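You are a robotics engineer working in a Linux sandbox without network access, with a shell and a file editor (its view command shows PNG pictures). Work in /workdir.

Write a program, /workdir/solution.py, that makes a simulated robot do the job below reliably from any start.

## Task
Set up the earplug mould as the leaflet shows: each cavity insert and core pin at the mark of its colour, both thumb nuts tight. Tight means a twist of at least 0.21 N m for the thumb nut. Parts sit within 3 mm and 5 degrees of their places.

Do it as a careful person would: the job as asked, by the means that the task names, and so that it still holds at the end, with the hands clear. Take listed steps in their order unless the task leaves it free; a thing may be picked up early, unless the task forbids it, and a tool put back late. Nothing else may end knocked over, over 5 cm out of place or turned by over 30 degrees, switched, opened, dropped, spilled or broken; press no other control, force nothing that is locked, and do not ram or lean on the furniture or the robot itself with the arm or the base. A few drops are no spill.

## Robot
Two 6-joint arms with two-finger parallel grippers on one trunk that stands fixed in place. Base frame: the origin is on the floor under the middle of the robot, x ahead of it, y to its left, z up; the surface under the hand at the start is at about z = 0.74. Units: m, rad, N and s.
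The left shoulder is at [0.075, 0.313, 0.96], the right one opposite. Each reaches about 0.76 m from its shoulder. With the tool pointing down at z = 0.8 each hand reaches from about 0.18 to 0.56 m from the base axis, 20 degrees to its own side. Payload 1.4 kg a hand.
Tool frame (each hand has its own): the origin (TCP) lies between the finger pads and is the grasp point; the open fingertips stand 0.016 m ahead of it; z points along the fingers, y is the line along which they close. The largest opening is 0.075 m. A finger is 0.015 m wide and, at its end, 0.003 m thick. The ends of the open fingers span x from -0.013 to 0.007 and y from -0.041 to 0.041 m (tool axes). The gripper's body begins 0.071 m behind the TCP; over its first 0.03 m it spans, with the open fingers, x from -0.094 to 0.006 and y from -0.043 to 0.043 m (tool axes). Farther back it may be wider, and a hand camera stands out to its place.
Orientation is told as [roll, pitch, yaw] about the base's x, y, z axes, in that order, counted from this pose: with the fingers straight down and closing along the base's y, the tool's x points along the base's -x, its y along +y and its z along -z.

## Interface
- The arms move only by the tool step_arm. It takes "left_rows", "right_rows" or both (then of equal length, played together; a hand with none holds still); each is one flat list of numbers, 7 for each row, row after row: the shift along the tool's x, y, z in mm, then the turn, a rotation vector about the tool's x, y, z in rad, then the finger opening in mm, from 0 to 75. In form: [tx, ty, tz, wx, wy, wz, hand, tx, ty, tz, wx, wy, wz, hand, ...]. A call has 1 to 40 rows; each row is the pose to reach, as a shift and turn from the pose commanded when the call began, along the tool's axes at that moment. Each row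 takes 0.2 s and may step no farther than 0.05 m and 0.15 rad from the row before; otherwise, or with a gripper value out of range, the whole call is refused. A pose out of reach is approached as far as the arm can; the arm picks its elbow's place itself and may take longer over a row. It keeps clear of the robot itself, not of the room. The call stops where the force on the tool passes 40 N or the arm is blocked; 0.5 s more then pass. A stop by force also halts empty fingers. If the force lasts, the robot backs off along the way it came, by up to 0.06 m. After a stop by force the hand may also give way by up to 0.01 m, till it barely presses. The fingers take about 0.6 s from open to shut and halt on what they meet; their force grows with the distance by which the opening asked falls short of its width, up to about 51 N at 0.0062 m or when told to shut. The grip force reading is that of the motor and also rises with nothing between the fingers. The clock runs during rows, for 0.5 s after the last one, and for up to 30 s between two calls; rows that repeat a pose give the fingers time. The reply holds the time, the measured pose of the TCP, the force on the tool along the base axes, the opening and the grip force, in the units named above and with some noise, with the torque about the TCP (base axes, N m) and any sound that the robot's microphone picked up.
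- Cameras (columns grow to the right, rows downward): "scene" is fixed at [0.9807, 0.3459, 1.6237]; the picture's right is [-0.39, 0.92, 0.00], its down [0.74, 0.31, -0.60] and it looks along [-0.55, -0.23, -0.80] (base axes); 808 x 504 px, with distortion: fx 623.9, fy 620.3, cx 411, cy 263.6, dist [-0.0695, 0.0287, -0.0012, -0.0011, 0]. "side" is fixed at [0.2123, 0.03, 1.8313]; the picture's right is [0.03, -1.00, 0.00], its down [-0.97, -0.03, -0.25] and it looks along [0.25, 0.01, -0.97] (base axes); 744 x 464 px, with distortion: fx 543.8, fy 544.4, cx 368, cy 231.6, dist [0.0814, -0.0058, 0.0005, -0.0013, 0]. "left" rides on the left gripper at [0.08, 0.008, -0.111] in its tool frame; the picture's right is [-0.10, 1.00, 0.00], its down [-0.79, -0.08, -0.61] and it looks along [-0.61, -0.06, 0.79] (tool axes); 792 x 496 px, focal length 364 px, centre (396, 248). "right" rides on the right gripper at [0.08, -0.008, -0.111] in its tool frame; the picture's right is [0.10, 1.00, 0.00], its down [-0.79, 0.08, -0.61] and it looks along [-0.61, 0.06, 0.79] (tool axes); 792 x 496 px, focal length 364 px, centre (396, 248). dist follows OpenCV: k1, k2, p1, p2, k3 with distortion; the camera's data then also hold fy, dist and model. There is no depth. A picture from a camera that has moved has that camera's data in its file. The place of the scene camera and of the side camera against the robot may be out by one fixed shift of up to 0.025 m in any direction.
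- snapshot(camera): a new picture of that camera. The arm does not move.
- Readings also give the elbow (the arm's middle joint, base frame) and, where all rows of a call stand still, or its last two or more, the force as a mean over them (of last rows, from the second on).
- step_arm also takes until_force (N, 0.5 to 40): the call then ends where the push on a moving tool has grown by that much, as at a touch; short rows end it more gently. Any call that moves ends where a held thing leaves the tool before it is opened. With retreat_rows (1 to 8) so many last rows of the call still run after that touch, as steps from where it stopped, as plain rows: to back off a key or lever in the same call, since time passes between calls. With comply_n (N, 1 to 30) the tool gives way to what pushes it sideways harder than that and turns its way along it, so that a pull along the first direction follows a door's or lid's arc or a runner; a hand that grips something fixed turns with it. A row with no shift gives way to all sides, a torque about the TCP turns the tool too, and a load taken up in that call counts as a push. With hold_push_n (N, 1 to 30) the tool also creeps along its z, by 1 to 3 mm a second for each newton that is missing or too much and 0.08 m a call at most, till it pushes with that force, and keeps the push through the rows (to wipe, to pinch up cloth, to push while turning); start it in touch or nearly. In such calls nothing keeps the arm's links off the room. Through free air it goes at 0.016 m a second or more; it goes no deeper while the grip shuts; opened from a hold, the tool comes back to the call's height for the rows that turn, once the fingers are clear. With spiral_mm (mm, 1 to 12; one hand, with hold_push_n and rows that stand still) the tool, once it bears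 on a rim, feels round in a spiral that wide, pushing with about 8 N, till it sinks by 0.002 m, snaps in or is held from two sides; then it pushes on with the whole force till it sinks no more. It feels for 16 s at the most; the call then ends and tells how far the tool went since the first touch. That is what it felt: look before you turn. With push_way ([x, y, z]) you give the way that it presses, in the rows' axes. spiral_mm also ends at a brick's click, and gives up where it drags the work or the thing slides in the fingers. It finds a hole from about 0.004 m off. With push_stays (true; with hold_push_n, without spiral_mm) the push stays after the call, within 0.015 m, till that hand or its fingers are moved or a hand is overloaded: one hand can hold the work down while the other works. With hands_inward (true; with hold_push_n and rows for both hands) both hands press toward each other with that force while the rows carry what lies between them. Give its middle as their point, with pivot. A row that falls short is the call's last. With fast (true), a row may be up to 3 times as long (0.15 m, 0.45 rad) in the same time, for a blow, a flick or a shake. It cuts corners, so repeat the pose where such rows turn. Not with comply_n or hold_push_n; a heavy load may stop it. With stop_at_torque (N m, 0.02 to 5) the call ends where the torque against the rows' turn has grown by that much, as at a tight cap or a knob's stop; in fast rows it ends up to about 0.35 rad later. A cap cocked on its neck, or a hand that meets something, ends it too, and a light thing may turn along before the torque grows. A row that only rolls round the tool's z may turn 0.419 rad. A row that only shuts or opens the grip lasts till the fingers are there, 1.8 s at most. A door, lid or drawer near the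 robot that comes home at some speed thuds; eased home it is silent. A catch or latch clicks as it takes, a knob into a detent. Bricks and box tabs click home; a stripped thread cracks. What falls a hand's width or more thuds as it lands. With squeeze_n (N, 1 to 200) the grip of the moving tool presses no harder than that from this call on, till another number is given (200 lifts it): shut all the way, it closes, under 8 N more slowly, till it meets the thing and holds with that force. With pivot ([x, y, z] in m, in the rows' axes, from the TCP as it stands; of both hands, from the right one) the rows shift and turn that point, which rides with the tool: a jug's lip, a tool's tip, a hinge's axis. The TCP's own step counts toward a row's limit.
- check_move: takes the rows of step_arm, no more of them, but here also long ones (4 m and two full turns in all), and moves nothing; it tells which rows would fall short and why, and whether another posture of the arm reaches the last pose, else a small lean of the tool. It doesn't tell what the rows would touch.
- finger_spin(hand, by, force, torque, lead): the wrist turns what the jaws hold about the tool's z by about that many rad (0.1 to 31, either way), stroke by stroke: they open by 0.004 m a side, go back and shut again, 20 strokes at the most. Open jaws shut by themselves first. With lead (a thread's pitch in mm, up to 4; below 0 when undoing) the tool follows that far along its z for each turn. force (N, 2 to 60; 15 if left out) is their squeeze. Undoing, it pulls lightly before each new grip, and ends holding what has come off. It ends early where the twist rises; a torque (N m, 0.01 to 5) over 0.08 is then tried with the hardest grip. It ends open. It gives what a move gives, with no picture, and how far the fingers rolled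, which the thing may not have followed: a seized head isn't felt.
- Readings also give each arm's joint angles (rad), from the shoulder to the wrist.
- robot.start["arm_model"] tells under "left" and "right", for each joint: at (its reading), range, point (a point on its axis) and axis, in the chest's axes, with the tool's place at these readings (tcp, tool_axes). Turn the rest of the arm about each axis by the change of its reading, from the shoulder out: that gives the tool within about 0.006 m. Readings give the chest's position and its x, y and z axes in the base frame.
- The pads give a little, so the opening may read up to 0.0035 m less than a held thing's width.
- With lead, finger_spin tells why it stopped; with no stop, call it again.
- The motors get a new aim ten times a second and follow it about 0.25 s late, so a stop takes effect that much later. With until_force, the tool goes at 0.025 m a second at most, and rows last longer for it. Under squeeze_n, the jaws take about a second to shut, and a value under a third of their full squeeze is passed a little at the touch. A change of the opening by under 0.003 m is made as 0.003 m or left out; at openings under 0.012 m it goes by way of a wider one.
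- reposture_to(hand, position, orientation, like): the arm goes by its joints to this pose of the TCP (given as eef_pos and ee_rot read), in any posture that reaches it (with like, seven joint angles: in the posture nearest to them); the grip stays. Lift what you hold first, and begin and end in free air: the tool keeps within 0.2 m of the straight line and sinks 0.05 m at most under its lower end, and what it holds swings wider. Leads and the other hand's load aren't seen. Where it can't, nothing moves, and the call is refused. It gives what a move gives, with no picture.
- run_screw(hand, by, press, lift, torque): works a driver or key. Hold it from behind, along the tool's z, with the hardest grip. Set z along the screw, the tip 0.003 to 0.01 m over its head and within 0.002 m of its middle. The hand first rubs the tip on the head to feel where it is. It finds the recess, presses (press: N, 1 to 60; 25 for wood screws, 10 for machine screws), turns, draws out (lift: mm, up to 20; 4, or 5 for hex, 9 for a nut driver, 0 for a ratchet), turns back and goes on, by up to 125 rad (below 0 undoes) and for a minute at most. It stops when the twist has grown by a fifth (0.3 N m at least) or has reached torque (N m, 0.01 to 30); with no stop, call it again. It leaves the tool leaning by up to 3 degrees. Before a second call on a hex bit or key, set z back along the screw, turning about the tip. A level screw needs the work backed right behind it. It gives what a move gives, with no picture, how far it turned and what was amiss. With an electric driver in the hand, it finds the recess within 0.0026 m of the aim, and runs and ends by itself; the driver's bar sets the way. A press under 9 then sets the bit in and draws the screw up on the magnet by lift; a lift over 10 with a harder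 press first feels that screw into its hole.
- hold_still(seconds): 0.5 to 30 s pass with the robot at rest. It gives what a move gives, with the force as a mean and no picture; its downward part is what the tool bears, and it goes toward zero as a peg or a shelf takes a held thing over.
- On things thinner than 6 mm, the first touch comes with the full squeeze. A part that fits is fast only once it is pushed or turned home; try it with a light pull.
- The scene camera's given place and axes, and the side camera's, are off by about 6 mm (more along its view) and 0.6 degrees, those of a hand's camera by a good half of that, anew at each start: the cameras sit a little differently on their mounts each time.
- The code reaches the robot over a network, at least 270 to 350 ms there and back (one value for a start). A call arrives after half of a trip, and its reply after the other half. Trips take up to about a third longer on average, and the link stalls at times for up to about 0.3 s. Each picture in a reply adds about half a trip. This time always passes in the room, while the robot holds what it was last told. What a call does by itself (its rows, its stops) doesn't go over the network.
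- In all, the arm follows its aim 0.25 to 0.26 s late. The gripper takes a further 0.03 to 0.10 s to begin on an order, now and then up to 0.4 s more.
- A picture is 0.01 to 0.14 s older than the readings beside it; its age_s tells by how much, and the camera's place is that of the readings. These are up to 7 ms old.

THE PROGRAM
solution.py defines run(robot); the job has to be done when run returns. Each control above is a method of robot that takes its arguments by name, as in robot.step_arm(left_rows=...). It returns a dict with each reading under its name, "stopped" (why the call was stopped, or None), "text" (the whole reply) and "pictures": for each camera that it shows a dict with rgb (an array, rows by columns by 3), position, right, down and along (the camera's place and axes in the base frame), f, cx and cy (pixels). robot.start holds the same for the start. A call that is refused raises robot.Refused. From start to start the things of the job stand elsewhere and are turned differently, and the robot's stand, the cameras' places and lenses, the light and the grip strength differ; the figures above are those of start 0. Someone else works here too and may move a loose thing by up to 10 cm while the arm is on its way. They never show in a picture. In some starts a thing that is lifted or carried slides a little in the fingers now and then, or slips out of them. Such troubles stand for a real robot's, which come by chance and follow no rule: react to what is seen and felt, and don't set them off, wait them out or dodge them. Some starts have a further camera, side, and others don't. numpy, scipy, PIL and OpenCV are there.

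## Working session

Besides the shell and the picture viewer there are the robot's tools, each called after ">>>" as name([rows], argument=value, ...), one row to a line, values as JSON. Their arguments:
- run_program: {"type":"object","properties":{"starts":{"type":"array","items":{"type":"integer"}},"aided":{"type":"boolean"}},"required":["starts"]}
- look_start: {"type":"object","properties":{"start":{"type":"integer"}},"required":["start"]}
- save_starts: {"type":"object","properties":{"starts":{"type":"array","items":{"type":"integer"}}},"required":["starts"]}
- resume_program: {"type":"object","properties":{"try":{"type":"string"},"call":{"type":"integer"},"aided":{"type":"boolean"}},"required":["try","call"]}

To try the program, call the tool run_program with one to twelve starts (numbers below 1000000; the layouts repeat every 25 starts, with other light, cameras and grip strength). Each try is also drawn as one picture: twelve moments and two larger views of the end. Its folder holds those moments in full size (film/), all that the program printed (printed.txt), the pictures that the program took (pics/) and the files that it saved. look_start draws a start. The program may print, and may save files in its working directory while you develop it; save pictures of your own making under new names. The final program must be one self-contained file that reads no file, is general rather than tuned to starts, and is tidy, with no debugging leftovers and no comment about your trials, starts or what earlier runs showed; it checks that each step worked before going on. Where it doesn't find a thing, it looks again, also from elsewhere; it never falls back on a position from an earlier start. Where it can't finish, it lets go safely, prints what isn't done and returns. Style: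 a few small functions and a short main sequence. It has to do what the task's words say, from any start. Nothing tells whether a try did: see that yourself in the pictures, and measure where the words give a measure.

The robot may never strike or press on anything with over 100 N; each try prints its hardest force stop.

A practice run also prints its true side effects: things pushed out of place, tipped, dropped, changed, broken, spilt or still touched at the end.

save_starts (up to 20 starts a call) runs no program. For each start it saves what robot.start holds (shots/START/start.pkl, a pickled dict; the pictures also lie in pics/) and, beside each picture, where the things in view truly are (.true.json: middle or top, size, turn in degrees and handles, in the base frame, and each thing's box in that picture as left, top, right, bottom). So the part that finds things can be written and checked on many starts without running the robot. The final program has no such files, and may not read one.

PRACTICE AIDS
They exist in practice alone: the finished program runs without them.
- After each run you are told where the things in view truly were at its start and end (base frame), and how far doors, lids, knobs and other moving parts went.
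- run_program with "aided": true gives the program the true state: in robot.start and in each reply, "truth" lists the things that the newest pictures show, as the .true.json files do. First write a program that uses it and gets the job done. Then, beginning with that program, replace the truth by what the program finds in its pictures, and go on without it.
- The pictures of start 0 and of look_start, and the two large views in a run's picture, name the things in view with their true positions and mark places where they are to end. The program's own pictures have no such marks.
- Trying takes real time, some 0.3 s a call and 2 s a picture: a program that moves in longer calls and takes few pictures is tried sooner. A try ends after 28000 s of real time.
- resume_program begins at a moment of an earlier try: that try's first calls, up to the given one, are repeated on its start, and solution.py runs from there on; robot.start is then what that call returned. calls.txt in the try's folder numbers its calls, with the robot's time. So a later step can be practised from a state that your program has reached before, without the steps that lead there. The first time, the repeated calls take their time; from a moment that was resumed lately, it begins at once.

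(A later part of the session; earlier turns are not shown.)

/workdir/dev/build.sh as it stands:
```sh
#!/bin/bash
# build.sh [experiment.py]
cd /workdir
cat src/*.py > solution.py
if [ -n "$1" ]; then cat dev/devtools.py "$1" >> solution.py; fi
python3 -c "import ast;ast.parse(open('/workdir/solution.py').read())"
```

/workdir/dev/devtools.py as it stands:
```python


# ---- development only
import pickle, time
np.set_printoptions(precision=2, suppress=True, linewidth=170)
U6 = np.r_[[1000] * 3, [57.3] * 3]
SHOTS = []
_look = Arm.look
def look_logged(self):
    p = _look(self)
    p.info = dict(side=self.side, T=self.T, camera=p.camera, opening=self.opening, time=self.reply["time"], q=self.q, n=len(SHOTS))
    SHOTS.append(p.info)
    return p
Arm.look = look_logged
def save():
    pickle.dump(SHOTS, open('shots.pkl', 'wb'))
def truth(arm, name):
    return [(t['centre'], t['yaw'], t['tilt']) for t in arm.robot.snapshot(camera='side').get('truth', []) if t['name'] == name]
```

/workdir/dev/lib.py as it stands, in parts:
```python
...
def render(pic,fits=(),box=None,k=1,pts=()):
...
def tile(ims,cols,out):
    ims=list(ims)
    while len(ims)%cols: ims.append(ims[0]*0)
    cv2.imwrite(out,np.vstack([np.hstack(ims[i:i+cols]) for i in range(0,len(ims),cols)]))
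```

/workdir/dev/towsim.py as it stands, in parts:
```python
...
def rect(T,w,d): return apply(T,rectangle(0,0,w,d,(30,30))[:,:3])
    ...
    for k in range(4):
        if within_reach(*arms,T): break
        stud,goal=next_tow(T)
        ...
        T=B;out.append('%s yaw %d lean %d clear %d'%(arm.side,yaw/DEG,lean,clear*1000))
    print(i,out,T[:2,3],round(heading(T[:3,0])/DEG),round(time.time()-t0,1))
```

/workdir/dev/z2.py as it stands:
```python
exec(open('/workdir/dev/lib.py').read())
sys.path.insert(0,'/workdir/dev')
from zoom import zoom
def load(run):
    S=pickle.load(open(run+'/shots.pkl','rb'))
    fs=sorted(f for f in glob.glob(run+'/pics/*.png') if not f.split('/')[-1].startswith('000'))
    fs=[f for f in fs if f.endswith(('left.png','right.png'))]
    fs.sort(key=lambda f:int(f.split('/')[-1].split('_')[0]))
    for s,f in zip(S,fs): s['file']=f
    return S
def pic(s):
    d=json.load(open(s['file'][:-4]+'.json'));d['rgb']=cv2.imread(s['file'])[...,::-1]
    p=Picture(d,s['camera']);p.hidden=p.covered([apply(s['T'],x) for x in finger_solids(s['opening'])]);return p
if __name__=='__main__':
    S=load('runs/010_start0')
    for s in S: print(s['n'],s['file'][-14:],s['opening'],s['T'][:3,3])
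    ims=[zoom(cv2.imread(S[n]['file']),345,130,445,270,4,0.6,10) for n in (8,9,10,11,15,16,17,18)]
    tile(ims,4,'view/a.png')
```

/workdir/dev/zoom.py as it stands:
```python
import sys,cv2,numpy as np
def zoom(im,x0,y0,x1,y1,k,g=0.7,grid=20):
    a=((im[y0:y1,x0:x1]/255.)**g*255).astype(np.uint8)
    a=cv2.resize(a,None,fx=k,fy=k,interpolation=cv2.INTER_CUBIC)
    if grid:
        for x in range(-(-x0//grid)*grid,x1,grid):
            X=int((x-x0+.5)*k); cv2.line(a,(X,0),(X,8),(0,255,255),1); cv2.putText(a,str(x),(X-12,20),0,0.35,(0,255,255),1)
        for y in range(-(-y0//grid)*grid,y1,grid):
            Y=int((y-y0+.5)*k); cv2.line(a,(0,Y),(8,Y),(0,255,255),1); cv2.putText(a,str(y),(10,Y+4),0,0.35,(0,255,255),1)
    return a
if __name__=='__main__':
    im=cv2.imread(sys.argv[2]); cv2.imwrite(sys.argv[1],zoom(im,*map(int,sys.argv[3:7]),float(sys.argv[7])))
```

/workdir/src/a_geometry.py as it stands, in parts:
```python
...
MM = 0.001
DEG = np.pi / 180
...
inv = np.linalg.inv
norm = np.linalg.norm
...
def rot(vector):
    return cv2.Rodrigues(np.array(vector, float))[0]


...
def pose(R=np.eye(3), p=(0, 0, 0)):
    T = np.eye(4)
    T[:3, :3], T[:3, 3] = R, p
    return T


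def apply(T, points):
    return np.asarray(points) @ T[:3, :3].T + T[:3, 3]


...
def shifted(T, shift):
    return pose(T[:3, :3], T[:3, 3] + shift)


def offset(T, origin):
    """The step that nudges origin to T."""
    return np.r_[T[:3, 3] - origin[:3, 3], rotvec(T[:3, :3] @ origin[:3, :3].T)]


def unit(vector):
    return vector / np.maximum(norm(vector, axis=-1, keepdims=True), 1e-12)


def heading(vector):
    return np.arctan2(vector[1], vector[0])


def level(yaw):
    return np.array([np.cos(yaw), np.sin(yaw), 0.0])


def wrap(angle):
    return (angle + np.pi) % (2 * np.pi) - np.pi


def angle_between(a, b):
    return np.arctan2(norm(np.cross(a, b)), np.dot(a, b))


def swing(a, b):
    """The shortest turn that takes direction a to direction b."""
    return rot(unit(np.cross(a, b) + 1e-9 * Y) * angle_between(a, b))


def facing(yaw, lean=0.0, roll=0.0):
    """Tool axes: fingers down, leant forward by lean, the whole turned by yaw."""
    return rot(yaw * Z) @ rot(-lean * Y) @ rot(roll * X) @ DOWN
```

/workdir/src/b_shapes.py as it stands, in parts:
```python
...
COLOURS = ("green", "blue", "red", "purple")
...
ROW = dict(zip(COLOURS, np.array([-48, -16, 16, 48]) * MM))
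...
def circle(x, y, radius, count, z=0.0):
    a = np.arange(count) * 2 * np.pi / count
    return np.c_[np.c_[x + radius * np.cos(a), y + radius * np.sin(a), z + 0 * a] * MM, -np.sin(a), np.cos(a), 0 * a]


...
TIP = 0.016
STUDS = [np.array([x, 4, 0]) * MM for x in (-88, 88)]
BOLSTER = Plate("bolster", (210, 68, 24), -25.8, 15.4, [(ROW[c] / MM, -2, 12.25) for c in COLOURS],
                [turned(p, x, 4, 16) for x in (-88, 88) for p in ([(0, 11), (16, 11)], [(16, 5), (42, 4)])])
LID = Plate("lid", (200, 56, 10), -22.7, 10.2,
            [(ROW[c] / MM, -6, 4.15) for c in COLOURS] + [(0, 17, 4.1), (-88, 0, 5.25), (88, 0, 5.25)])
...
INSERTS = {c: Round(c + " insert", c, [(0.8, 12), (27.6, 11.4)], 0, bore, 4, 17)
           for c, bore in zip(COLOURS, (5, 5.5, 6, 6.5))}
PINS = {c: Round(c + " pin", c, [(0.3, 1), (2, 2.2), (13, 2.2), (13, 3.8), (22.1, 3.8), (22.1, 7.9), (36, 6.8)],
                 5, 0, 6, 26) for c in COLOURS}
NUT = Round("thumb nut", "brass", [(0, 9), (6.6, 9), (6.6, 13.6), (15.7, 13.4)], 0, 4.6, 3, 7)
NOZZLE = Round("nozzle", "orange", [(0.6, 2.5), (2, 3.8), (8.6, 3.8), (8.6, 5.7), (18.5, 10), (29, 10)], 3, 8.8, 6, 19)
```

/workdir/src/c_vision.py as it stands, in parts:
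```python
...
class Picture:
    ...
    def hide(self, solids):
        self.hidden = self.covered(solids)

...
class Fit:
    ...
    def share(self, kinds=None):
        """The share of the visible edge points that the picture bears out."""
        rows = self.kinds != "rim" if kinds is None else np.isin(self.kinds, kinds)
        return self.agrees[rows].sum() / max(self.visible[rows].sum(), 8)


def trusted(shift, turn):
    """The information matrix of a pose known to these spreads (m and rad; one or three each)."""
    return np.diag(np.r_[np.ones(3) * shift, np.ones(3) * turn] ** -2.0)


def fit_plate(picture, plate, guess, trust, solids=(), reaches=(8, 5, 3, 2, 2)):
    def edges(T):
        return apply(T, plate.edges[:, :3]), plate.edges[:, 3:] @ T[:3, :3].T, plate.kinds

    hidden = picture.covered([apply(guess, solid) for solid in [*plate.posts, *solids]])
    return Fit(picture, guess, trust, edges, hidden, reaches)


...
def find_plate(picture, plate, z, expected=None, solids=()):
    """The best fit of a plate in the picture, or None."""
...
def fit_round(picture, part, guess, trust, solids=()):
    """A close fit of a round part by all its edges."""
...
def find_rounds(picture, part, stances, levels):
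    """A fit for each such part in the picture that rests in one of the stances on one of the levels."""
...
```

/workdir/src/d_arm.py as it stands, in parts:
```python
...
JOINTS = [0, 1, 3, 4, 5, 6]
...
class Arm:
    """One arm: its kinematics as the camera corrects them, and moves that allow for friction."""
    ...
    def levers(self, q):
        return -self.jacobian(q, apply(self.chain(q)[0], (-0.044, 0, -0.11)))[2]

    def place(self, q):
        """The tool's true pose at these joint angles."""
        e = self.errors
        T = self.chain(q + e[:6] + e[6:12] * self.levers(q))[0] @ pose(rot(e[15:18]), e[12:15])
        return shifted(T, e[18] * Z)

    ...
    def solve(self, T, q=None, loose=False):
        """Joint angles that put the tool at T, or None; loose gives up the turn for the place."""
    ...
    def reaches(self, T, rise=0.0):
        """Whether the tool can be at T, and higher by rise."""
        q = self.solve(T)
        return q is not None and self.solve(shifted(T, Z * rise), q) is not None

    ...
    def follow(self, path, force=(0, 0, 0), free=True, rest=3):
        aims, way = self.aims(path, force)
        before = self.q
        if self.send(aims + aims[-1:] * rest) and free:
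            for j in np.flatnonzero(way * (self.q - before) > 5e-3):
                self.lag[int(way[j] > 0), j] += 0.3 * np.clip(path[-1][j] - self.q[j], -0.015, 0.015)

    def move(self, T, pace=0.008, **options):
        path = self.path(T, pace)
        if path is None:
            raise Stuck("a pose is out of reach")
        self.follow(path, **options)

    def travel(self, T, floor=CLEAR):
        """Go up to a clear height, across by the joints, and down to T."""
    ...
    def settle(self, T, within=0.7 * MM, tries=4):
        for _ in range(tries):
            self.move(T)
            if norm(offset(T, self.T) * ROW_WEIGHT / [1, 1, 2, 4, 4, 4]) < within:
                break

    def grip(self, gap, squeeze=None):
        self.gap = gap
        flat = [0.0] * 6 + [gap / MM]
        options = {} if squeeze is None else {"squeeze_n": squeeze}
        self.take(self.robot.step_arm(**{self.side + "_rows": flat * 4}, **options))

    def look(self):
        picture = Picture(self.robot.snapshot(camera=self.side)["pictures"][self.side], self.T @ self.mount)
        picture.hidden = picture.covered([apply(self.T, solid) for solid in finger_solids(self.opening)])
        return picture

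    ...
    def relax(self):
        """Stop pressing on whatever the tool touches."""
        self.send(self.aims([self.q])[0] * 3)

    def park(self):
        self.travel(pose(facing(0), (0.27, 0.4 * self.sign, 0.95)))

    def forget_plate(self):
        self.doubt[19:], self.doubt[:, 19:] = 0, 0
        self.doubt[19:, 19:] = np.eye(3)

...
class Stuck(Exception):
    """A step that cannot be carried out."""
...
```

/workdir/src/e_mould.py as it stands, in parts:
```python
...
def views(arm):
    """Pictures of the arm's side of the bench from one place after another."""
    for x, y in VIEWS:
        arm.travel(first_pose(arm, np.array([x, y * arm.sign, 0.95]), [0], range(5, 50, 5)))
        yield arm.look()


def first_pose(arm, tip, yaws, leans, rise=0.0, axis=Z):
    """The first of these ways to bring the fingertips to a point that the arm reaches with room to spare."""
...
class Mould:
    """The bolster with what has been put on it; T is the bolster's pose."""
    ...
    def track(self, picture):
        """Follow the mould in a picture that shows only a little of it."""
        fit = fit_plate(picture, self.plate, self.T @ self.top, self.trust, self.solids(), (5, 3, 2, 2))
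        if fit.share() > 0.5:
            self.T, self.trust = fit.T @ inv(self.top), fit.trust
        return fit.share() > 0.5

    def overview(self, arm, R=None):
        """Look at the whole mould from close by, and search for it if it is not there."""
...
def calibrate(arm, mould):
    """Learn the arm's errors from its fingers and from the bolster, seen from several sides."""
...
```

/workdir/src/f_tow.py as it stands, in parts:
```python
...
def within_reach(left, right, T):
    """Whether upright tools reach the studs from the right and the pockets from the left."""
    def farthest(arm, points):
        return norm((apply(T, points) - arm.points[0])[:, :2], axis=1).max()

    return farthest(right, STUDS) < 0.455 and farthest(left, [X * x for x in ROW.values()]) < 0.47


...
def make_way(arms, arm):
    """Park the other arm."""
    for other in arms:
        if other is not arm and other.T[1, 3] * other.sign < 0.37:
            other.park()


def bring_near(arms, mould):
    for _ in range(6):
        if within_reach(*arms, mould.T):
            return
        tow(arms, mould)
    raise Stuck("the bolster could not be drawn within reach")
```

```bash
cd /workdir && sed -i 's/ROW.values()\]) < 0.47/ROW.values()]) < 0.495/' src/f_tow.py && python3 - <<'E'
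s=open('src/c_vision.py').read()
s=s.replace('''def trusted(shift, turn):
    """The information matrix of a pose known to these spreads (m and rad; one or three each)."""
    return np.diag(np.r_[np.ones(3) * shift, np.ones(3) * turn] ** -2.0)''','''def trusted(shift, turn, R=np.eye(3)):
    """The information matrix of a pose known to these spreads (m and rad) along and about the axes R."""
    axes = np.kron(np.eye(2), R)
    return axes @ np.diag(np.r_[np.ones(3) * shift, np.ones(3) * turn] ** -2.0) @ axes.T''')
open('src/c_vision.py','w').write(s)
E
cat > src/g_parts.py <<'E'


# ---------------------------------------------------------------- taking up and setting in the round parts

def locate(arms, mould, part):
    """Search the bench for a loose part; gives the arm that sees it and the part's pose."""
    for arm in arms:
        make_way(arms, arm)
        for picture in views(arm):
            fits = find_rounds(picture, part, [np.eye(3)], [part.rest])
            if fits:
                return arm, min((fit.T for fit in fits), key=lambda T: T[0, 3])
    raise Stuck(f"the {part.name} is not to be seen")


def upright(T):
    return pose(p=T[:3, 3]) if T[2, 2] > np.cos(9 * DEG) else T


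def take_up(arm, part, T):
    """Close in on a part, looking on the way, and lift it."""
    T = upright(T)
    yaw = heading(T[:3, 3] - arm.points[0])
    R = first_pose(arm, apply(T, Z * part.grip), [yaw], range(10, 50, 5), 0.055, T[:3, 2])[:3, :3]

    def over(height):
        return pose(R, apply(T, Z * part.grip) + Z * height - R[:, 2] * TIP)

    arm.gap = part.width + 0.018
    arm.travel(over(0.05))
    fits = [fit.T for fit in find_rounds(arm.look(), part, [T[:3, :3]], [part.rest])]
    fits = [seen for seen in fits if norm(seen[:3, 3] - T[:3, 3]) < 0.02]
    if not fits:
        return False
    T, trust = upright(fits[0]), trusted(3 * MM, 1 * DEG)
    for height in (0.018, 0):
        arm.move(over(height), 0.005)
        fit = fit_round(arm.look(), part, T, trust)
        print("  near", part.name, fit.T[:3, 3] * 1000, fit.T[:3, 2], fit.share())
        if fit.share() < 0.5:
            arm.move(over(0.05))
            return False
        T, trust = fit.T, fit.trust
    if norm(arm.T[:3, 3] - over(0)[:3, 3]) > 1.5 * MM:
        arm.settle(over(0), 1.2 * MM)
    arm.grip(0)
    if abs(arm.opening + 1.5 * MM - part.width) > 2.5 * MM:
        arm.grip(part.width + 0.018)
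        arm.move(over(0.05))
        return False
    grasp = inv(arm.T) @ T
    axis = unit(grasp[:3, 2] * [1, 0, 1])
    arm.held, arm.grasp = part, pose(swing(Z, axis), grasp[:3, 3] * [1, 0, 1])
    arm.move(shifted(arm.T, Z * 0.04), 0.004)
    return True


def look_holding(arm):
    """A picture, from which the held part's place between the fingers is renewed."""
    picture = arm.look()
    trust = trusted(np.array([2, 0.5, 2]) * MM, np.array([0.7, 1.5, 0.7]) * DEG, arm.T[:3, :3])
    fit = fit_round(picture, arm.held, arm.T @ arm.grasp, trust)
    print("  held", offset(inv(arm.T) @ fit.T, arm.grasp) * U6, round(fit.share(), 2))
    picture.hide([apply(fit.T, arm.held.body)])
    arm.seen = inv(arm.T) @ fit.T
    return picture


def over_seat(arm, mould, place, R):
    """The tool pose, nearly turned by R, that stands the held part at a place of the mould."""
    R = swing(R @ arm.grasp[:3, 2], mould.T[:3, 2]) @ R
    return pose(R, apply(mould.T, place) - R @ arm.grasp[:3, 3])


def standing(arm, mould, place):
    """Where the held part's foot is, counted from a place of the mould."""
    return mould.T[:3, :3].T @ (apply(arm.T, arm.grasp[:3, 3]) - apply(mould.T, place))


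def set_in(arm, mould, place, depth, along_row=False):
    part = arm.held
    natural = heading(apply(mould.T, place) - arm.points[0])
    row = wrap(2 * (heading(mould.T[:3, 0]) - natural)) / 2
    lean = angle_between(-arm.grasp[:3, 2], Z)
    for turn in [row, row * 0.7, row - np.sign(row) * np.pi] if along_row else [0, 0.4, -0.4, 0.8, -0.8]:
        R = facing(natural + turn, lean)
        if arm.reaches(over_seat(arm, mould, place, R), depth + 0.05):
            break
    else:
        raise Stuck("the seat is out of reach")
    arm.travel(shifted(over_seat(arm, mould, Z * (place[2] + depth + 0.07), R), 0.02 * level(natural + turn)))
    if not mould.see(arm, look_holding(arm)):
        mould.overview(arm)
    arm.travel(over_seat(arm, mould, place + Z * (depth + 0.02), R), 0.84)
    for attempt in range(8):
        for height in (7, 2.5) if attempt == 0 else (2.5,):
            ok = mould.track(look_holding(arm))
            arm.grasp = arm.seen
            print("  hover", ok, standing(arm, mould, place + Z * depth) * 1000)
            arm.move(over_seat(arm, mould, place + Z * (depth + height * MM), R), 0.003)
        ok = mould.track(look_holding(arm))
        print("  hover", ok, standing(arm, mould, place + Z * depth) * 1000)
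        arm.move(over_seat(arm, mould, place + Z * (depth - 5 * MM), R), 0.0015, free=False)
        ok = mould.track(look_holding(arm))
        at = standing(arm, mould, place + Z * depth)
        print(" down", ok, at * 1000)
        if at[2] < -2.5 * MM:
            break
        arm.move(shifted(arm.T, Z * 0.006), 0.003)
    for push in (0, 4, 10):
        arm.move(over_seat(arm, mould, place, R), 0.002, force=-Z * push, free=False)
        print(" push", push, standing(arm, mould, place) * 1000)
    mould.track(look_holding(arm))
    arm.relax()
    arm.grip(part.width + 0.007)
    arm.held = None
    arm.move(shifted(arm.T, Z * 0.04), 0.005)
    mould.parts.append((part, place))
    picture = arm.look()
    mould.track(picture)
    fit = fit_round(picture, part, mould.T @ pose(p=place), trusted(np.array([1, 1, 4]) * MM, 2 * DEG))
    print(" seated", (inv(mould.T) @ fit.T)[:3, 3] * 1000 - place * 1000, fit.T[:3, 2], fit.share())
E
cat >> dev/devtools.py <<'E'
MOVES = []
_follow = Arm.follow
def follow_logged(self, path, force=(0, 0, 0), free=True, **k):
    before, lag = self.q.copy(), self.lag.copy()
    aims, way = self.aims(path, force)
    _follow(self, path, force, free, **k)
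    MOVES.append(dict(side=self.side, before=before, path=np.array(path), aim=aims[-1], way=way, q=self.q.copy(), free=free, force=force, lag=lag,
                      motor=np.array(self.reply[self.side + "_joint angles"])[JOINTS], levers=self.levers(self.q), held=getattr(self.held, 'name', None)))
Arm.follow = follow_logged
def save():
    pickle.dump(SHOTS, open('shots.pkl', 'wb')); pickle.dump(MOVES, open('moves.pkl', 'wb'))
def checkpoint(robot, name, arms, mould):
    state = dict(arms=[{k: getattr(v, 'name', v) if k in ('held',) else v for k, v in a.__dict__.items() if k not in ('robot', 'watched')} for a in arms],
                 T=mould.T, trust=mould.trust, plate=mould.plate.name, top=mould.top, parts=[(p.name, x) for p, x in mould.parts])
    pickle.dump(state, open(name + '.pkl', 'wb')); print('CHECKPOINT', name, 'call', robot._n - 1)
def restore(robot, path):
    st = pickle.load(open(path, 'rb')); named = {p.name: p for p in [*INSERTS.values(), *PINS.values(), NUT, NOZZLE, LID, BOLSTER]}
    arms = []
    for d in st['arms']:
        a = Arm.__new__(Arm); a.__dict__.update(d); a.robot, a.watched, a.held = robot, None, named.get(d['held']); arms.append(a)
    m = Mould(); m.T, m.trust, m.plate, m.top, m.parts = st['T'], st['trust'], named[st['plate']], st['top'], [(named[n], x) for n, x in st['parts']]
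    return arms, m
E
cat > exp/e3.py <<'E'
def run(robot):
    try:
        arms = left, right = Arm(robot, "left"), Arm(robot, "right")
        mould = Mould()
        for arm in (right, left):
            make_way(arms, arm) if arm is left else None
            calibrate(arm, mould)
            print(arm.side, mould.T[:3,3]*1000, heading(mould.T[:3,0])/DEG, arm.errors[:19]*1000)
        bring_near(arms, mould)
        print('near', mould.T[:3,3]*1000, heading(mould.T[:3,0])/DEG)
        checkpoint(robot,'near',arms,mould)
        for c in COLOURS:
            arm,T=locate(arms,mould,INSERTS[c])
            if take_up(arm,INSERTS[c],T):
                set_in(arm,mould,np.array([ROW[c],-.002,-.012]),.012,True)
        left.park()
        checkpoint(robot,'inserts',arms,mould)
    finally: save()
E
dev/build.sh exp/e3.py; python3 dev/towsim.py | grep -c "'.*'.*'.*'.*'"
```

```text
8
```

>>> run_program(starts=[0])

```text
start 0: the program crashed; ended at 224 s after 106 calls; force stops 0; side effects: none; picture: runs/012_start0/film.png
truly, at the start (base frame, m): mould bolster middle [0.492, 0.081, 0.773], turned -145.0 degrees; cavity insert middle [0.457, 0.294, 0.758], turned -96.0 degrees; core pin middle [0.575, 0.267, 0.764], turned -96.0 degrees; cavity insert middle [0.466, 0.39, 0.758], turned -96.0 degrees; core pin middle [0.53, 0.271, 0.764], turned -96.0 degrees; cavity insert middle [0.452, 0.246, 0.758], turned -96.0 degrees; core pin middle [0.583, 0.346, 0.764], turned -96.0 degrees; cavity insert middle [0.462, 0.342, 0.758], turned -96.0 degrees; core pin middle [0.538, 0.351, 0.764], turned -96.0 degrees; mould lid plate middle [0.566, -0.146, 0.761], turned -92.0 degrees; filling nozzle middle [0.466, -0.143, 0.76], turned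 -92.0 degrees; thumb nut middle [0.468, -0.083, 0.752], turned -92.0 degrees; thumb nut middle [0.463, -0.23, 0.752], turned -58.0 degrees; insert tray middle [0.514, 0.313, 0.754], turned -96.0 degrees; plate tray middle [0.516, -0.144, 0.748], turned -92.0 degrees
truly, at the end (base frame, m): mould bolster middle [0.329, -0.029, 0.773], turned -128.0 degrees; cavity insert middle [0.457, 0.294, 0.758], turned -96.0 degrees; core pin middle [0.575, 0.267, 0.764], turned -96.0 degrees; cavity insert middle [0.466, 0.39, 0.758], turned -96.0 degrees; core pin middle [0.53, 0.271, 0.764], turned -96.0 degrees; cavity insert middle [0.452, 0.246, 0.758], turned -96.0 degrees; core pin middle [0.583, 0.346, 0.764], turned -96.0 degrees; cavity insert middle [0.462, 0.342, 0.758], turned -96.0 degrees; core pin middle [0.538, 0.351, 0.764], turned -96.0 degrees; mould lid plate middle [0.566, -0.146, 0.761], turned -92.0 degrees; filling nozzle middle [0.466, -0.143, 0.76], turned -92.0 degrees; thumb nut middle [0.468, -0.083, 0.752], turned -92.0 degrees; thumb nut middle [0.463, -0.23, 0.752], turned -58.0 degrees; plate tray middle [0.516, -0.144, 0.748], turned -92.0 degrees; insert tray middle [0.514, 0.313, 0.754], turned -96.0 degrees
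right [512.33  81.71 763.67] -144.6645741214403 [ -0.22  -0.4  -20.23 -57.46  12.73 -17.75   0.    36.63 -23.7  108.67 133.38   0.     0.52   1.5   -0.39  -6.54   1.68  -1.81   0.13]
left [491.52  74.7  764.08] -145.79457402775085 [  1.84 -11.53   3.41 -12.96 -17.57 -54.14   0.    24.78   2.17  89.62  93.31   0.     0.61  -0.98   0.19   0.6    0.75   1.73  -0.63]
  tow [-8.5   2.51  0.  ] [-16.24   1.82   0.  ]
  tow [-9.85  2.09  0.  ] [-11.26  -3.45   0.  ]
  tow [-10.53   1.85   0.  ] [-5.71 -2.06  0.  ]
  tow [-11.11   1.97   0.  ] [-4.81  1.03  0.  ]
  tow [-1.37 -6.24 -0.  ] [-8.56  5.89 -0.  ]
  tow [-3.26 -6.32 -0.  ] [-15.77  -0.63  -0.  ]
  tow [-5.38 -8.52 -0.  ] [-17.72 -18.36  -0.  ]
  tow [-7.28 -9.28 -0.  ] [-15.82  -6.29  -0.  ]
  tow [ -8.5  -10.91  -0.  ] [-10.11 -13.61  -0.  ]
  tow [-7.78 -5.61  0.  ] [-22.38 -15.63   0.  ]
  tow [-9.92 -7.35  0.  ] [-17.88 -14.48   0.  ]
  tow [-6.37 -6.53 -0.  ] [-20.92 -18.86  -0.  ]
  tow [-6.37 -6.43  0.  ] [-20.56 -17.87   0.  ]
  tow [-6.41 -6.5   0.  ] [-20.24 -18.54   0.  ]
Traceback (most recent call last):
  File "solution.py", line 1052, in run
    bring_near(arms, mould)
    ~~~~~~~~~~^^^^^^^^^^^^^
  File "solution.py", line 881, in bring_near
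    raise Stuck("the bolster could not be drawn within reach")
<run_path>.Stuck: the bolster could not be drawn within reach
```

```bash
cd /workdir && cat > src/f_tow.py <<'E'


# ---------------------------------------------------------------- drawing the bolster within reach

FRONT = 0.275
TRAIL = 0.123
COLLAR = 0.005


def stretch(arms, T):
    """How far the arms must stretch to a bolster at T, as a share of what they can do with upright tools."""
    def farthest(arm, points):
        return norm((apply(T, points) - arm.points[0])[:, :2], axis=1).max()

    return max(farthest(arms[0], [X * x for x in ROW.values()]) / 0.5, farthest(arms[1], STUDS) / 0.462)


def trail(T, stud, goal):
    """The poses that the bolster passes as one stud is pulled straight to a goal."""
    start = apply(T, stud)
    pivot, poses = start - np.sign(stud[0]) * T[:3, 0] * TRAIL, []
    for place in np.linspace(start, [*goal, start[2]], int(norm(goal - start[:2]) / 0.008) + 2):
        pivot = place + unit(pivot - place) * TRAIL
        R = rot(heading((place - pivot) * stud[0]) * Z)
        poses.append(pose(R, place - R @ stud))
    return poses


def next_tow(arms, T):
    """The stud to pull and its goal: first out from between the trays, then along the front."""
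    stud = min(STUDS, key=lambda stud: apply(T, stud)[0])
    if apply(T, stud)[0] > FRONT + 0.04:
        return stud, np.array([FRONT, T[1, 3]])
    goals = [np.array([FRONT, y]) for y in np.arange(-0.16, 0.08, 0.01)]
    return stud, min(goals, key=lambda goal: stretch(arms, trail(T, stud, goal)[-1]))


def on_collar(T, stud, turn, lean):
    """The tool pose that holds a stud's collar, turned against the bolster by turn."""
    R = facing(heading(T[:3, 0]) + turn, lean * DEG)
    return pose(R, apply(T, stud) + Z * COLLAR - R[:, 2] * TIP)


def plan_tow(arms, poses, stud):
    start = apply(poses[0], stud)
    arms = sorted(arms, key=lambda arm: norm(start - arm.points[0]))
    for lean, arm, aside in itertools.product(range(5, 45, 5), arms, (0, 25, -25, 50, -50, 75, -75)):
        outward = unit((start - arm.points[0]) * [1, 1, 0])
        turn = heading(outward) + aside * DEG - heading(poses[0][:3, 0])
        tools = [on_collar(T, stud, turn, lean) for T in [poses[-1], *poses[::4]]]
        if all(arm.reaches(shifted(T, 0.02 * outward), 0.06) and arm.reaches(T) for T in tools):
            return arm, turn, lean
    raise Stuck("the bolster is out of reach")


def pull(arm, tools):
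    """Draw a load through these tool poses, with as much force as it turns out to need."""
    force = 7 * unit((tools[-1] - tools[0])[:3, 3])
    stages = [tools[first:first + 4] for first in range(1, len(tools), 4)]
    for index, stage in enumerate(stages + [tools[-1:]] * 6):
        arm.follow([arm.solve(T, arm.q, loose=True) for T in stage], force, free=False, rest=1)
        behind = (stage[-1] - arm.T)[:3, 3] * [1, 1, 0]
        force = force + 130 * behind
        print("  tow", force, behind * 1000)
        if norm(behind) > 0.06 or norm(force) > 28 or (index >= len(stages) - 1 and norm(behind) < 0.008):
            break
    arm.relax()


def tow(arms, mould):
    """Pull the bolster over the bench by the collar of one stud."""
    stud, goal = next_tow(arms, mould.T)
    arm, turn, lean = plan_tow(arms, trail(mould.T, stud, goal), stud)
    make_way(arms, arm)
    mould.overview(arm)
    planned = mould.T
    arm.gap = 0.042
    arm.travel(shifted(on_collar(mould.T, stud, turn, lean), Z * 0.055))
    if mould.track(arm.look()) and norm(offset(mould.T, planned)[:3]) < 0.01:
        tools = [on_collar(T, stud, turn, lean) for T in trail(mould.T, stud, goal)]
        arm.settle(tools[0], 1.5 * MM)
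        arm.grip(0)
        if abs(arm.opening - 0.021) < 0.003:
            grasp = inv(arm.T) @ mould.T
            pull(arm, tools)
            mould.T = arm.T @ grasp
        arm.grip(0.042)
        arm.move(shifted(arm.T, Z * 0.05))
        arm.forget_plate()
    mould.overview(arm)


def make_way(arms, arm):
    """Park the other arm."""
    for other in arms:
        if other is not arm and other.T[1, 3] * other.sign < 0.37:
            other.park()


def bring_near(arms, mould):
    for _ in range(6):
        if stretch(arms, mould.T) < 1:
            return
        tow(arms, mould)
    raise Stuck("the bolster could not be drawn within reach")
E
python3 - <<'E'
s=open('/workdir/dev/towsim.py').read()
i=s.index('        if within_reach');j=s.index('        T=B;out')
s=s[:i]+'''        if stretch(arms,T)<1: break
        stud,goal=next_tow(arms,T);ps=trail(T,stud,goal);clear=1
        try: arm,yaw,lean=plan_tow(arms,ps,stud)
        except Stuck: out.append('STUCK');break
        yaw=goal[1]*1000*DEG
        for B in ps:
            for tr in trays: clear=min(clear,(np.abs(apply(inv(tr),rect(B,210,68))[:,:2]).max(axis=1)-.11).min())
'''+s[j:].replace('round(time.time()-t0,1)','round(stretch(arms,T),2)').replace('yaw %d','y %d')
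open('/workdir/dev/towsim.py','w').write(s)
E
python3 dev/towsim.py; dev/build.sh exp/e3.py
```

```text
0 ['left y 81 lean 5 clear 25', 'left y -139 lean 5 clear 42'] [ 0.302 -0.056] -110 0.92
1 ['right y -13 lean 5 clear 26', 'right y -139 lean 5 clear 44'] [ 0.334 -0.075] 51 0.96
2 ['left y -19 lean 10 clear 59', 'right y -139 lean 5 clear 42'] [ 0.335 -0.075] 50 0.96
3 ['right y -29 lean 5 clear 22', 'right y 70 lean 5 clear 66'] [0.344 0.015] 139 0.93
4 ['right y 47 lean 25 clear 13', 'left y -139 lean 5 clear 56'] [ 0.311 -0.06 ] -117 0.94
5 ['right y -23 lean 5 clear 80', 'right y 70 lean 5 clear 54'] [0.341 0.012] -39 0.95
6 ['left y -7 lean 5 clear 48', 'right y -139 lean 5 clear 42'] [ 0.326 -0.069] -128 0.95
7 ['left y -18 lean 5 clear 12', 'right y 70 lean 5 clear 59'] [0.34 0.01] -40 0.94
8 ['right y -93 lean 5 clear 30', 'right y 60 lean 5 clear 35'] [ 0.321 -0.015] -56 0.91
9 ['right y 33 lean 5 clear 21', 'left y -139 lean 5 clear 51'] [ 0.321 -0.065] 61 0.94
10 ['left y 21 lean 5 clear 48', 'left y -139 lean 5 clear 49'] [ 0.316 -0.062] -120 0.94
11 ['left y 91 lean 5 clear 43', 'left y -139 lean 5 clear 35'] [ 0.299 -0.055] -109 0.92
12 ['right y -5 lean 5 clear 31', 'right y -139 lean 5 clear 30'] [ 0.333 -0.074] 51 0.96
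13 ['right y -50 lean 5 clear 49', 'right y 60 lean 5 clear 34'] [0.34  0.001] 135 0.92
14 ['left y 39 lean 5 clear 25', 'left y -139 lean 5 clear 30'] [ 0.311 -0.06 ] -117 0.94
15 ['left y 64 lean 10 clear 21', 'left y -139 lean 5 clear 54'] [ 0.313 -0.061] 67 0.94
16 ['left y 83 lean 5 clear 31', 'left y -139 lean 5 clear 51'] [ 0.305 -0.057] 72 0.93
17 ['left y 44 lean 5 clear 27', 'left y -139 lean 5 clear 14'] [ 0.308 -0.058] -115 0.93
18 ['left y 28 lean 5 clear 72', 'left y -139 lean 5 clear 18'] [ 0.315 -0.062] -120 0.94
19 ['left y 36 lean 5 clear 51', 'left y -139 lean 5 clear 31'] [ 0.319 -0.064] 63 0.94
20 ['right y -6 lean 5 clear 80', 'right y -139 lean 5 clear 36'] [ 0.327 -0.069] -129 0.95
21 ['left y 105 lean 5 clear 28', 'left y -139 lean 5 clear 41'] [ 0.304 -0.057] 73 0.93
22 ['left y 92 lean 5 clear 24', 'left y -139 lean 5 clear 38'] [ 0.297 -0.055] -107 0.92
23 ['left y 124 lean 5 clear 29', 'left y -139 lean 5 clear 17'] [ 0.3   -0.056] 76 0.92
24 ['left y 79 lean 5 clear 50', 'left y -139 lean 5 clear 79'] [ 0.302 -0.056] -111 0.92
```

>>> run_program(starts=[0])

```text
start 0: the program ran to its end; ended at 386 s after 198 calls; force stops 0; side effects: none; picture: runs/013_start0/film.png
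truly, at the start (base frame, m): mould bolster middle [0.492, 0.081, 0.773], turned -145.0 degrees; cavity insert middle [0.457, 0.294, 0.758], turned -96.0 degrees; core pin middle [0.575, 0.267, 0.764], turned -96.0 degrees; cavity insert middle [0.466, 0.39, 0.758], turned -96.0 degrees; core pin middle [0.53, 0.271, 0.764], turned -96.0 degrees; cavity insert middle [0.452, 0.246, 0.758], turned -96.0 degrees; core pin middle [0.583, 0.346, 0.764], turned -96.0 degrees; cavity insert middle [0.462, 0.342, 0.758], turned -96.0 degrees; core pin middle [0.538, 0.351, 0.764], turned -96.0 degrees; mould lid plate middle [0.566, -0.146, 0.761], turned -92.0 degrees; filling nozzle middle [0.466, -0.143, 0.76], turned -92.0 degrees; thumb nut middle [0.468, -0.083, 0.752], turned -92.0 degrees; thumb nut middle [0.463, -0.23, 0.752], turned -58.0 degrees; insert tray middle [0.514, 0.313, 0.754], turned -96.0 degrees; plate tray middle [0.516, -0.144, 0.748], turned -92.0 degrees
truly, at the end (base frame, m): mould bolster middle [0.324, -0.044, 0.773], turned -120.0 degrees; cavity insert middle [0.347, -0.001, 0.768], turned 145.0 degrees; core pin middle [0.575, 0.267, 0.764], turned -96.0 degrees; cavity insert middle [0.33, -0.029, 0.768], turned 132.0 degrees; core pin middle [0.53, 0.271, 0.764], turned -96.0 degrees; cavity insert middle [0.315, -0.057, 0.768], turned 151.0 degrees; core pin middle [0.583, 0.346, 0.764], turned -96.0 degrees; cavity insert middle [0.298, -0.084, 0.768], turned 137.0 degrees; core pin middle [0.538, 0.351, 0.764], turned -96.0 degrees; mould lid plate middle [0.566, -0.146, 0.761], turned -92.0 degrees; filling nozzle middle [0.466, -0.143, 0.76], turned -92.0 degrees; thumb nut middle [0.468, -0.083, 0.752], turned -92.0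 degrees; thumb nut middle [0.463, -0.23, 0.752], turned -58.0 degrees; insert tray middle [0.514, 0.313, 0.754], turned -96.0 degrees; plate tray middle [0.516, -0.144, 0.748], turned -92.0 degrees
  0.97 -0.34  1.12  0.05] 0.93
  hover True [-2.36  0.89 18.04]
  held [-0.16  0.04  0.21 -0.08 -0.02  0.01] 0.99
  hover True [0.6  1.47 7.93]
  held [ 0.07  0.02 -0.19  0.02 -0.07 -0.  ] 0.99
  hover True [0.39 0.25 2.84]
  held [-0.25 -0.03  0.18  0.04 -0.24 -0.01] 0.77
 down True [ 0.72 -0.46 -4.51]
 push 0 [ 0.66 -0.5   0.23]
 push 4 [ 0.65 -0.55  0.17]
 push 10 [ 0.57 -0.84 -0.26]
  held [ 0.22  0.13 -0.27 -0.19  0.1   0.03] 0.8
 seated [-1.36  0.05  4.31] [0.03 0.05 1.  ] 0.7029702970297029
  near red insert [458.62 244.65 741.45] [-0.03  0.    1.  ] 0.8725490196078431
  near red insert [458.82 244.34 740.64] [-0.03  0.01  1.  ] 0.8627450980392157
  held [-0.23 -0.02  0.24  0.03  0.6  -0.  ] 0.94
  held [-0.15 -0.01 -0.05  0.02  0.45 -0.  ] 0.96
  hover True [ 1.05 -1.02 18.  ]
  held [-0.09 -0.    0.11 -0.   -0.05  0.  ] 0.99
  hover True [ 0.7  -0.91  7.79]
  held [ 0.02  0.01  0.02 -0.04  0.06  0.01] 0.92
  hover True [ 0.68 -0.11  2.68]
  held [-0.16 -0.05  0.2   0.02 -0.06 -0.  ] 0.84
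 down True [ 0.17 -0.42 -4.15]
 push 0 [ 0.09 -0.29  0.89]
 push 4 [-0.07 -1.01 -0.02]
 push 10 [ 0.11 -1.02 -0.7 ]
  held [-0.12 -0.03  0.12  0.05 -0.09 -0.01] 0.73
 seated [-1.55  0.19  4.21] [0.02 0.04 1.  ] 0.7352941176470589
  near purple insert [468.27 343.16 741.63] [-0.03 -0.01  1.  ] 0.8737864077669902
  near purple insert [468.24 342.9  741.16] [-0.03 -0.01  1.  ] 0.7843137254901961
  held [-0.14  0.09  0.45 -0.07  0.37  0.01] 0.88
  held [-0.21  0.1   0.62 -0.21  0.52  0.03] 0.93
  hover False [-1.42 -2.22 17.25]
  held [-0.09 -0.03  0.19 -0.12 -0.07  0.02] 0.92
  hover False [1.72 0.01 6.85]
  held [-0.04 -0.01 -0.16 -0.05 -0.41  0.01] 0.82
  hover False [2.99 2.28 3.75]
  held [ 0.19 -0.   -0.38  0.05 -0.38 -0.01] 0.83
 down False [2.51 1.85 1.65]
  held [-0.04 -0.    0.13  0.01  0.17 -0.  ] 0.92
  hover False [2.54 1.76 6.44]
  held [ 0.62  0.07 -0.76 -0.03  0.02  0.  ] 0.83
  hover False [1.93 1.09 4.23]
  held [ 0.16 -0.03 -0.39  0.1  -0.38 -0.01] 0.79
 down True [-0.73  0.27 -0.56]
  held [ 0.06 -0.01 -0.32  0.14 -0.6  -0.02] 0.87
  hover True [-0.78  0.54  5.57]
  held [ 0.25  0.01 -0.18 -0.11  0.4   0.02] 0.85
  hover True [-1.46  1.84  2.79]
  held [ 0.67  0.01 -0.64 -0.01  0.62  0.  ] 0.71
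 down True [-0.43  0.45 -3.8 ]
 push 0 [-0.42  0.68  7.8 ]
 push 4 [-0.64  0.33  7.12]
 push 10 [-1.51 -1.1  -1.58]
  held [-0.77 -0.02 -0.76 -0.12 -0.97  0.02] 0.64
 seated [-1.85 -0.1   4.3 ] [0.03 0.03 1.  ] 0.7766990291262136
CHECKPOINT inserts call 198
```

```bash
cd /workdir && grep -n "tow\|near \[\|CHECK" runs/013_start0/printed.txt | head -30; cat > dev/z4.py <<'E'
__name__='x'
exec(open('/workdir/dev/z2.py').read())
S=load('runs/013_start0')
print([(s['n'],np.round(s['T'][:3,3]*1000).astype(int).tolist()) for s in S if s['T'][0,3]<.37 and s['T'][2,3]<.9])
E
python3 dev/z4.py
```

```text
3:  tow [-9.52  3.49  0.  ] [-22.52   8.75  -0.  ]
4:  tow [-11.47   3.15   0.  ] [-15.    -2.56  -0.  ]
5:  tow [-12.33   2.45   0.  ] [-6.62 -5.4  -0.  ]
6:  tow [-14.35   2.42   0.  ] [-15.49  -0.23  -0.  ]
7:  tow [-14.24   2.06   0.  ] [ 0.84 -2.79 -0.  ]
8:  tow [-0.4  -6.95  0.  ] [-1.41  0.36 -0.  ]
9:  tow [-1.09 -8.02  0.  ] [-5.29 -8.22 -0.  ]
10:  tow [-3.2  -7.87  0.  ] [-16.27   1.17  -0.  ]
11:  tow [-5.68 -8.6   0.  ] [-19.07  -5.68  -0.  ]
12:  tow [-7.45 -9.45  0.  ] [-13.61  -6.51  -0.  ]
13:  tow [ -8.25 -11.08   0.  ] [ -6.12 -12.55  -0.  ]
14:  tow [ -8.44 -12.27   0.  ] [-1.52 -9.12 -0.  ]
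15:  tow [ -8.6  -13.33   0.  ] [-1.2  -8.16 -0.  ]
16:  tow [ -8.69 -14.22   0.  ] [-0.71 -6.88 -0.  ]
17:near [322.07 -50.88 765.98] -120.86231187028511
18:CHECKPOINT near call 59
101:CHECKPOINT inserts call 198
[(14, [366, 77, 880]), (15, [368, 85, 879]), (16, [278, 77, 836]), (17, [305, -45, 886]), (22, [314, -65, 870]), (23, [349, -5, 818]), (24, [349, -6, 805]), (25, [348, -5, 800]), (26, [349, -5, 796]), (27, [350, -7, 802]), (28, [350, -6, 801]), (29, [349, -5, 794]), (30, [349, -5, 786]), (31, [349, -5, 826]), (36, [311, -63, 865]), (37, [336, -32, 816]), (38, [335, -34, 806]), (39, [334, -34, 801]), (40, [333, -33, 793]), (41, [333, -33, 785]), (42, [333, -34, 824]), (47, [316, -65, 867]), (48, [316, -62, 815]), (49, [316, -62, 805]), (50, [317, -62, 800]), (51, [317, -62, 793]), (52, [316, -62, 784]), (53, [317, -62, 824]), (58, [316, -66, 869]), (59, [302, -86, 816]), (60, [302, -90, 805]), (61, [303, -92, 802]), (62, [303, -91, 800]), (63, [303, -91, 805]), (64, [303, -90, 803]), (65, [303, -89, 799]), (66, [302, -90, 805]), (67, [303, -91, 802]), (68, [301, -91, 795]), (69, [300, -89, 786]), (70, [300, -89, 825])]
```

```bash
cd /workdir && cat > dev/z4.py <<'E'
__name__='x'
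exec(open('/workdir/dev/z2.py').read())
S=load('runs/013_start0')
ims=[]
for n,box in ((22,(270,40,530,230)),(31,(270,10,530,200)),(58,(270,40,530,230)),(70,(270,60,530,250))):
    p=pic(S[n]);f=find_plate(p,BOLSTER,.764)
    if f is None: f=fit_plate(p,BOLSTER,last,trusted(.003,.01))
    last=f.T
    pts=[circle(ROW[c]/MM,-2,12.25,40,-10)[:,:3] for c in COLOURS[:2]]+[circle(ROW[c]/MM,-2,12.25,40,-12)[:,:3] for c in COLOURS[2:]] if n==22 else [circle(ROW[c]/MM,-2,11.4,30,18)[:,:3] for c in COLOURS]
    pts+=[circle(x,4,11,30,16)[:,:3] for x in (-88,88)]+[circle(x,4,4,12,42)[:,:3] for x in (-88,88)]
    ims.append(render(p,[],box,3,[apply(f.T,q) for q in pts]))
tile(ims,2,'view/a.png')
E
python3 dev/z4.py
```

```text
(no output)
```

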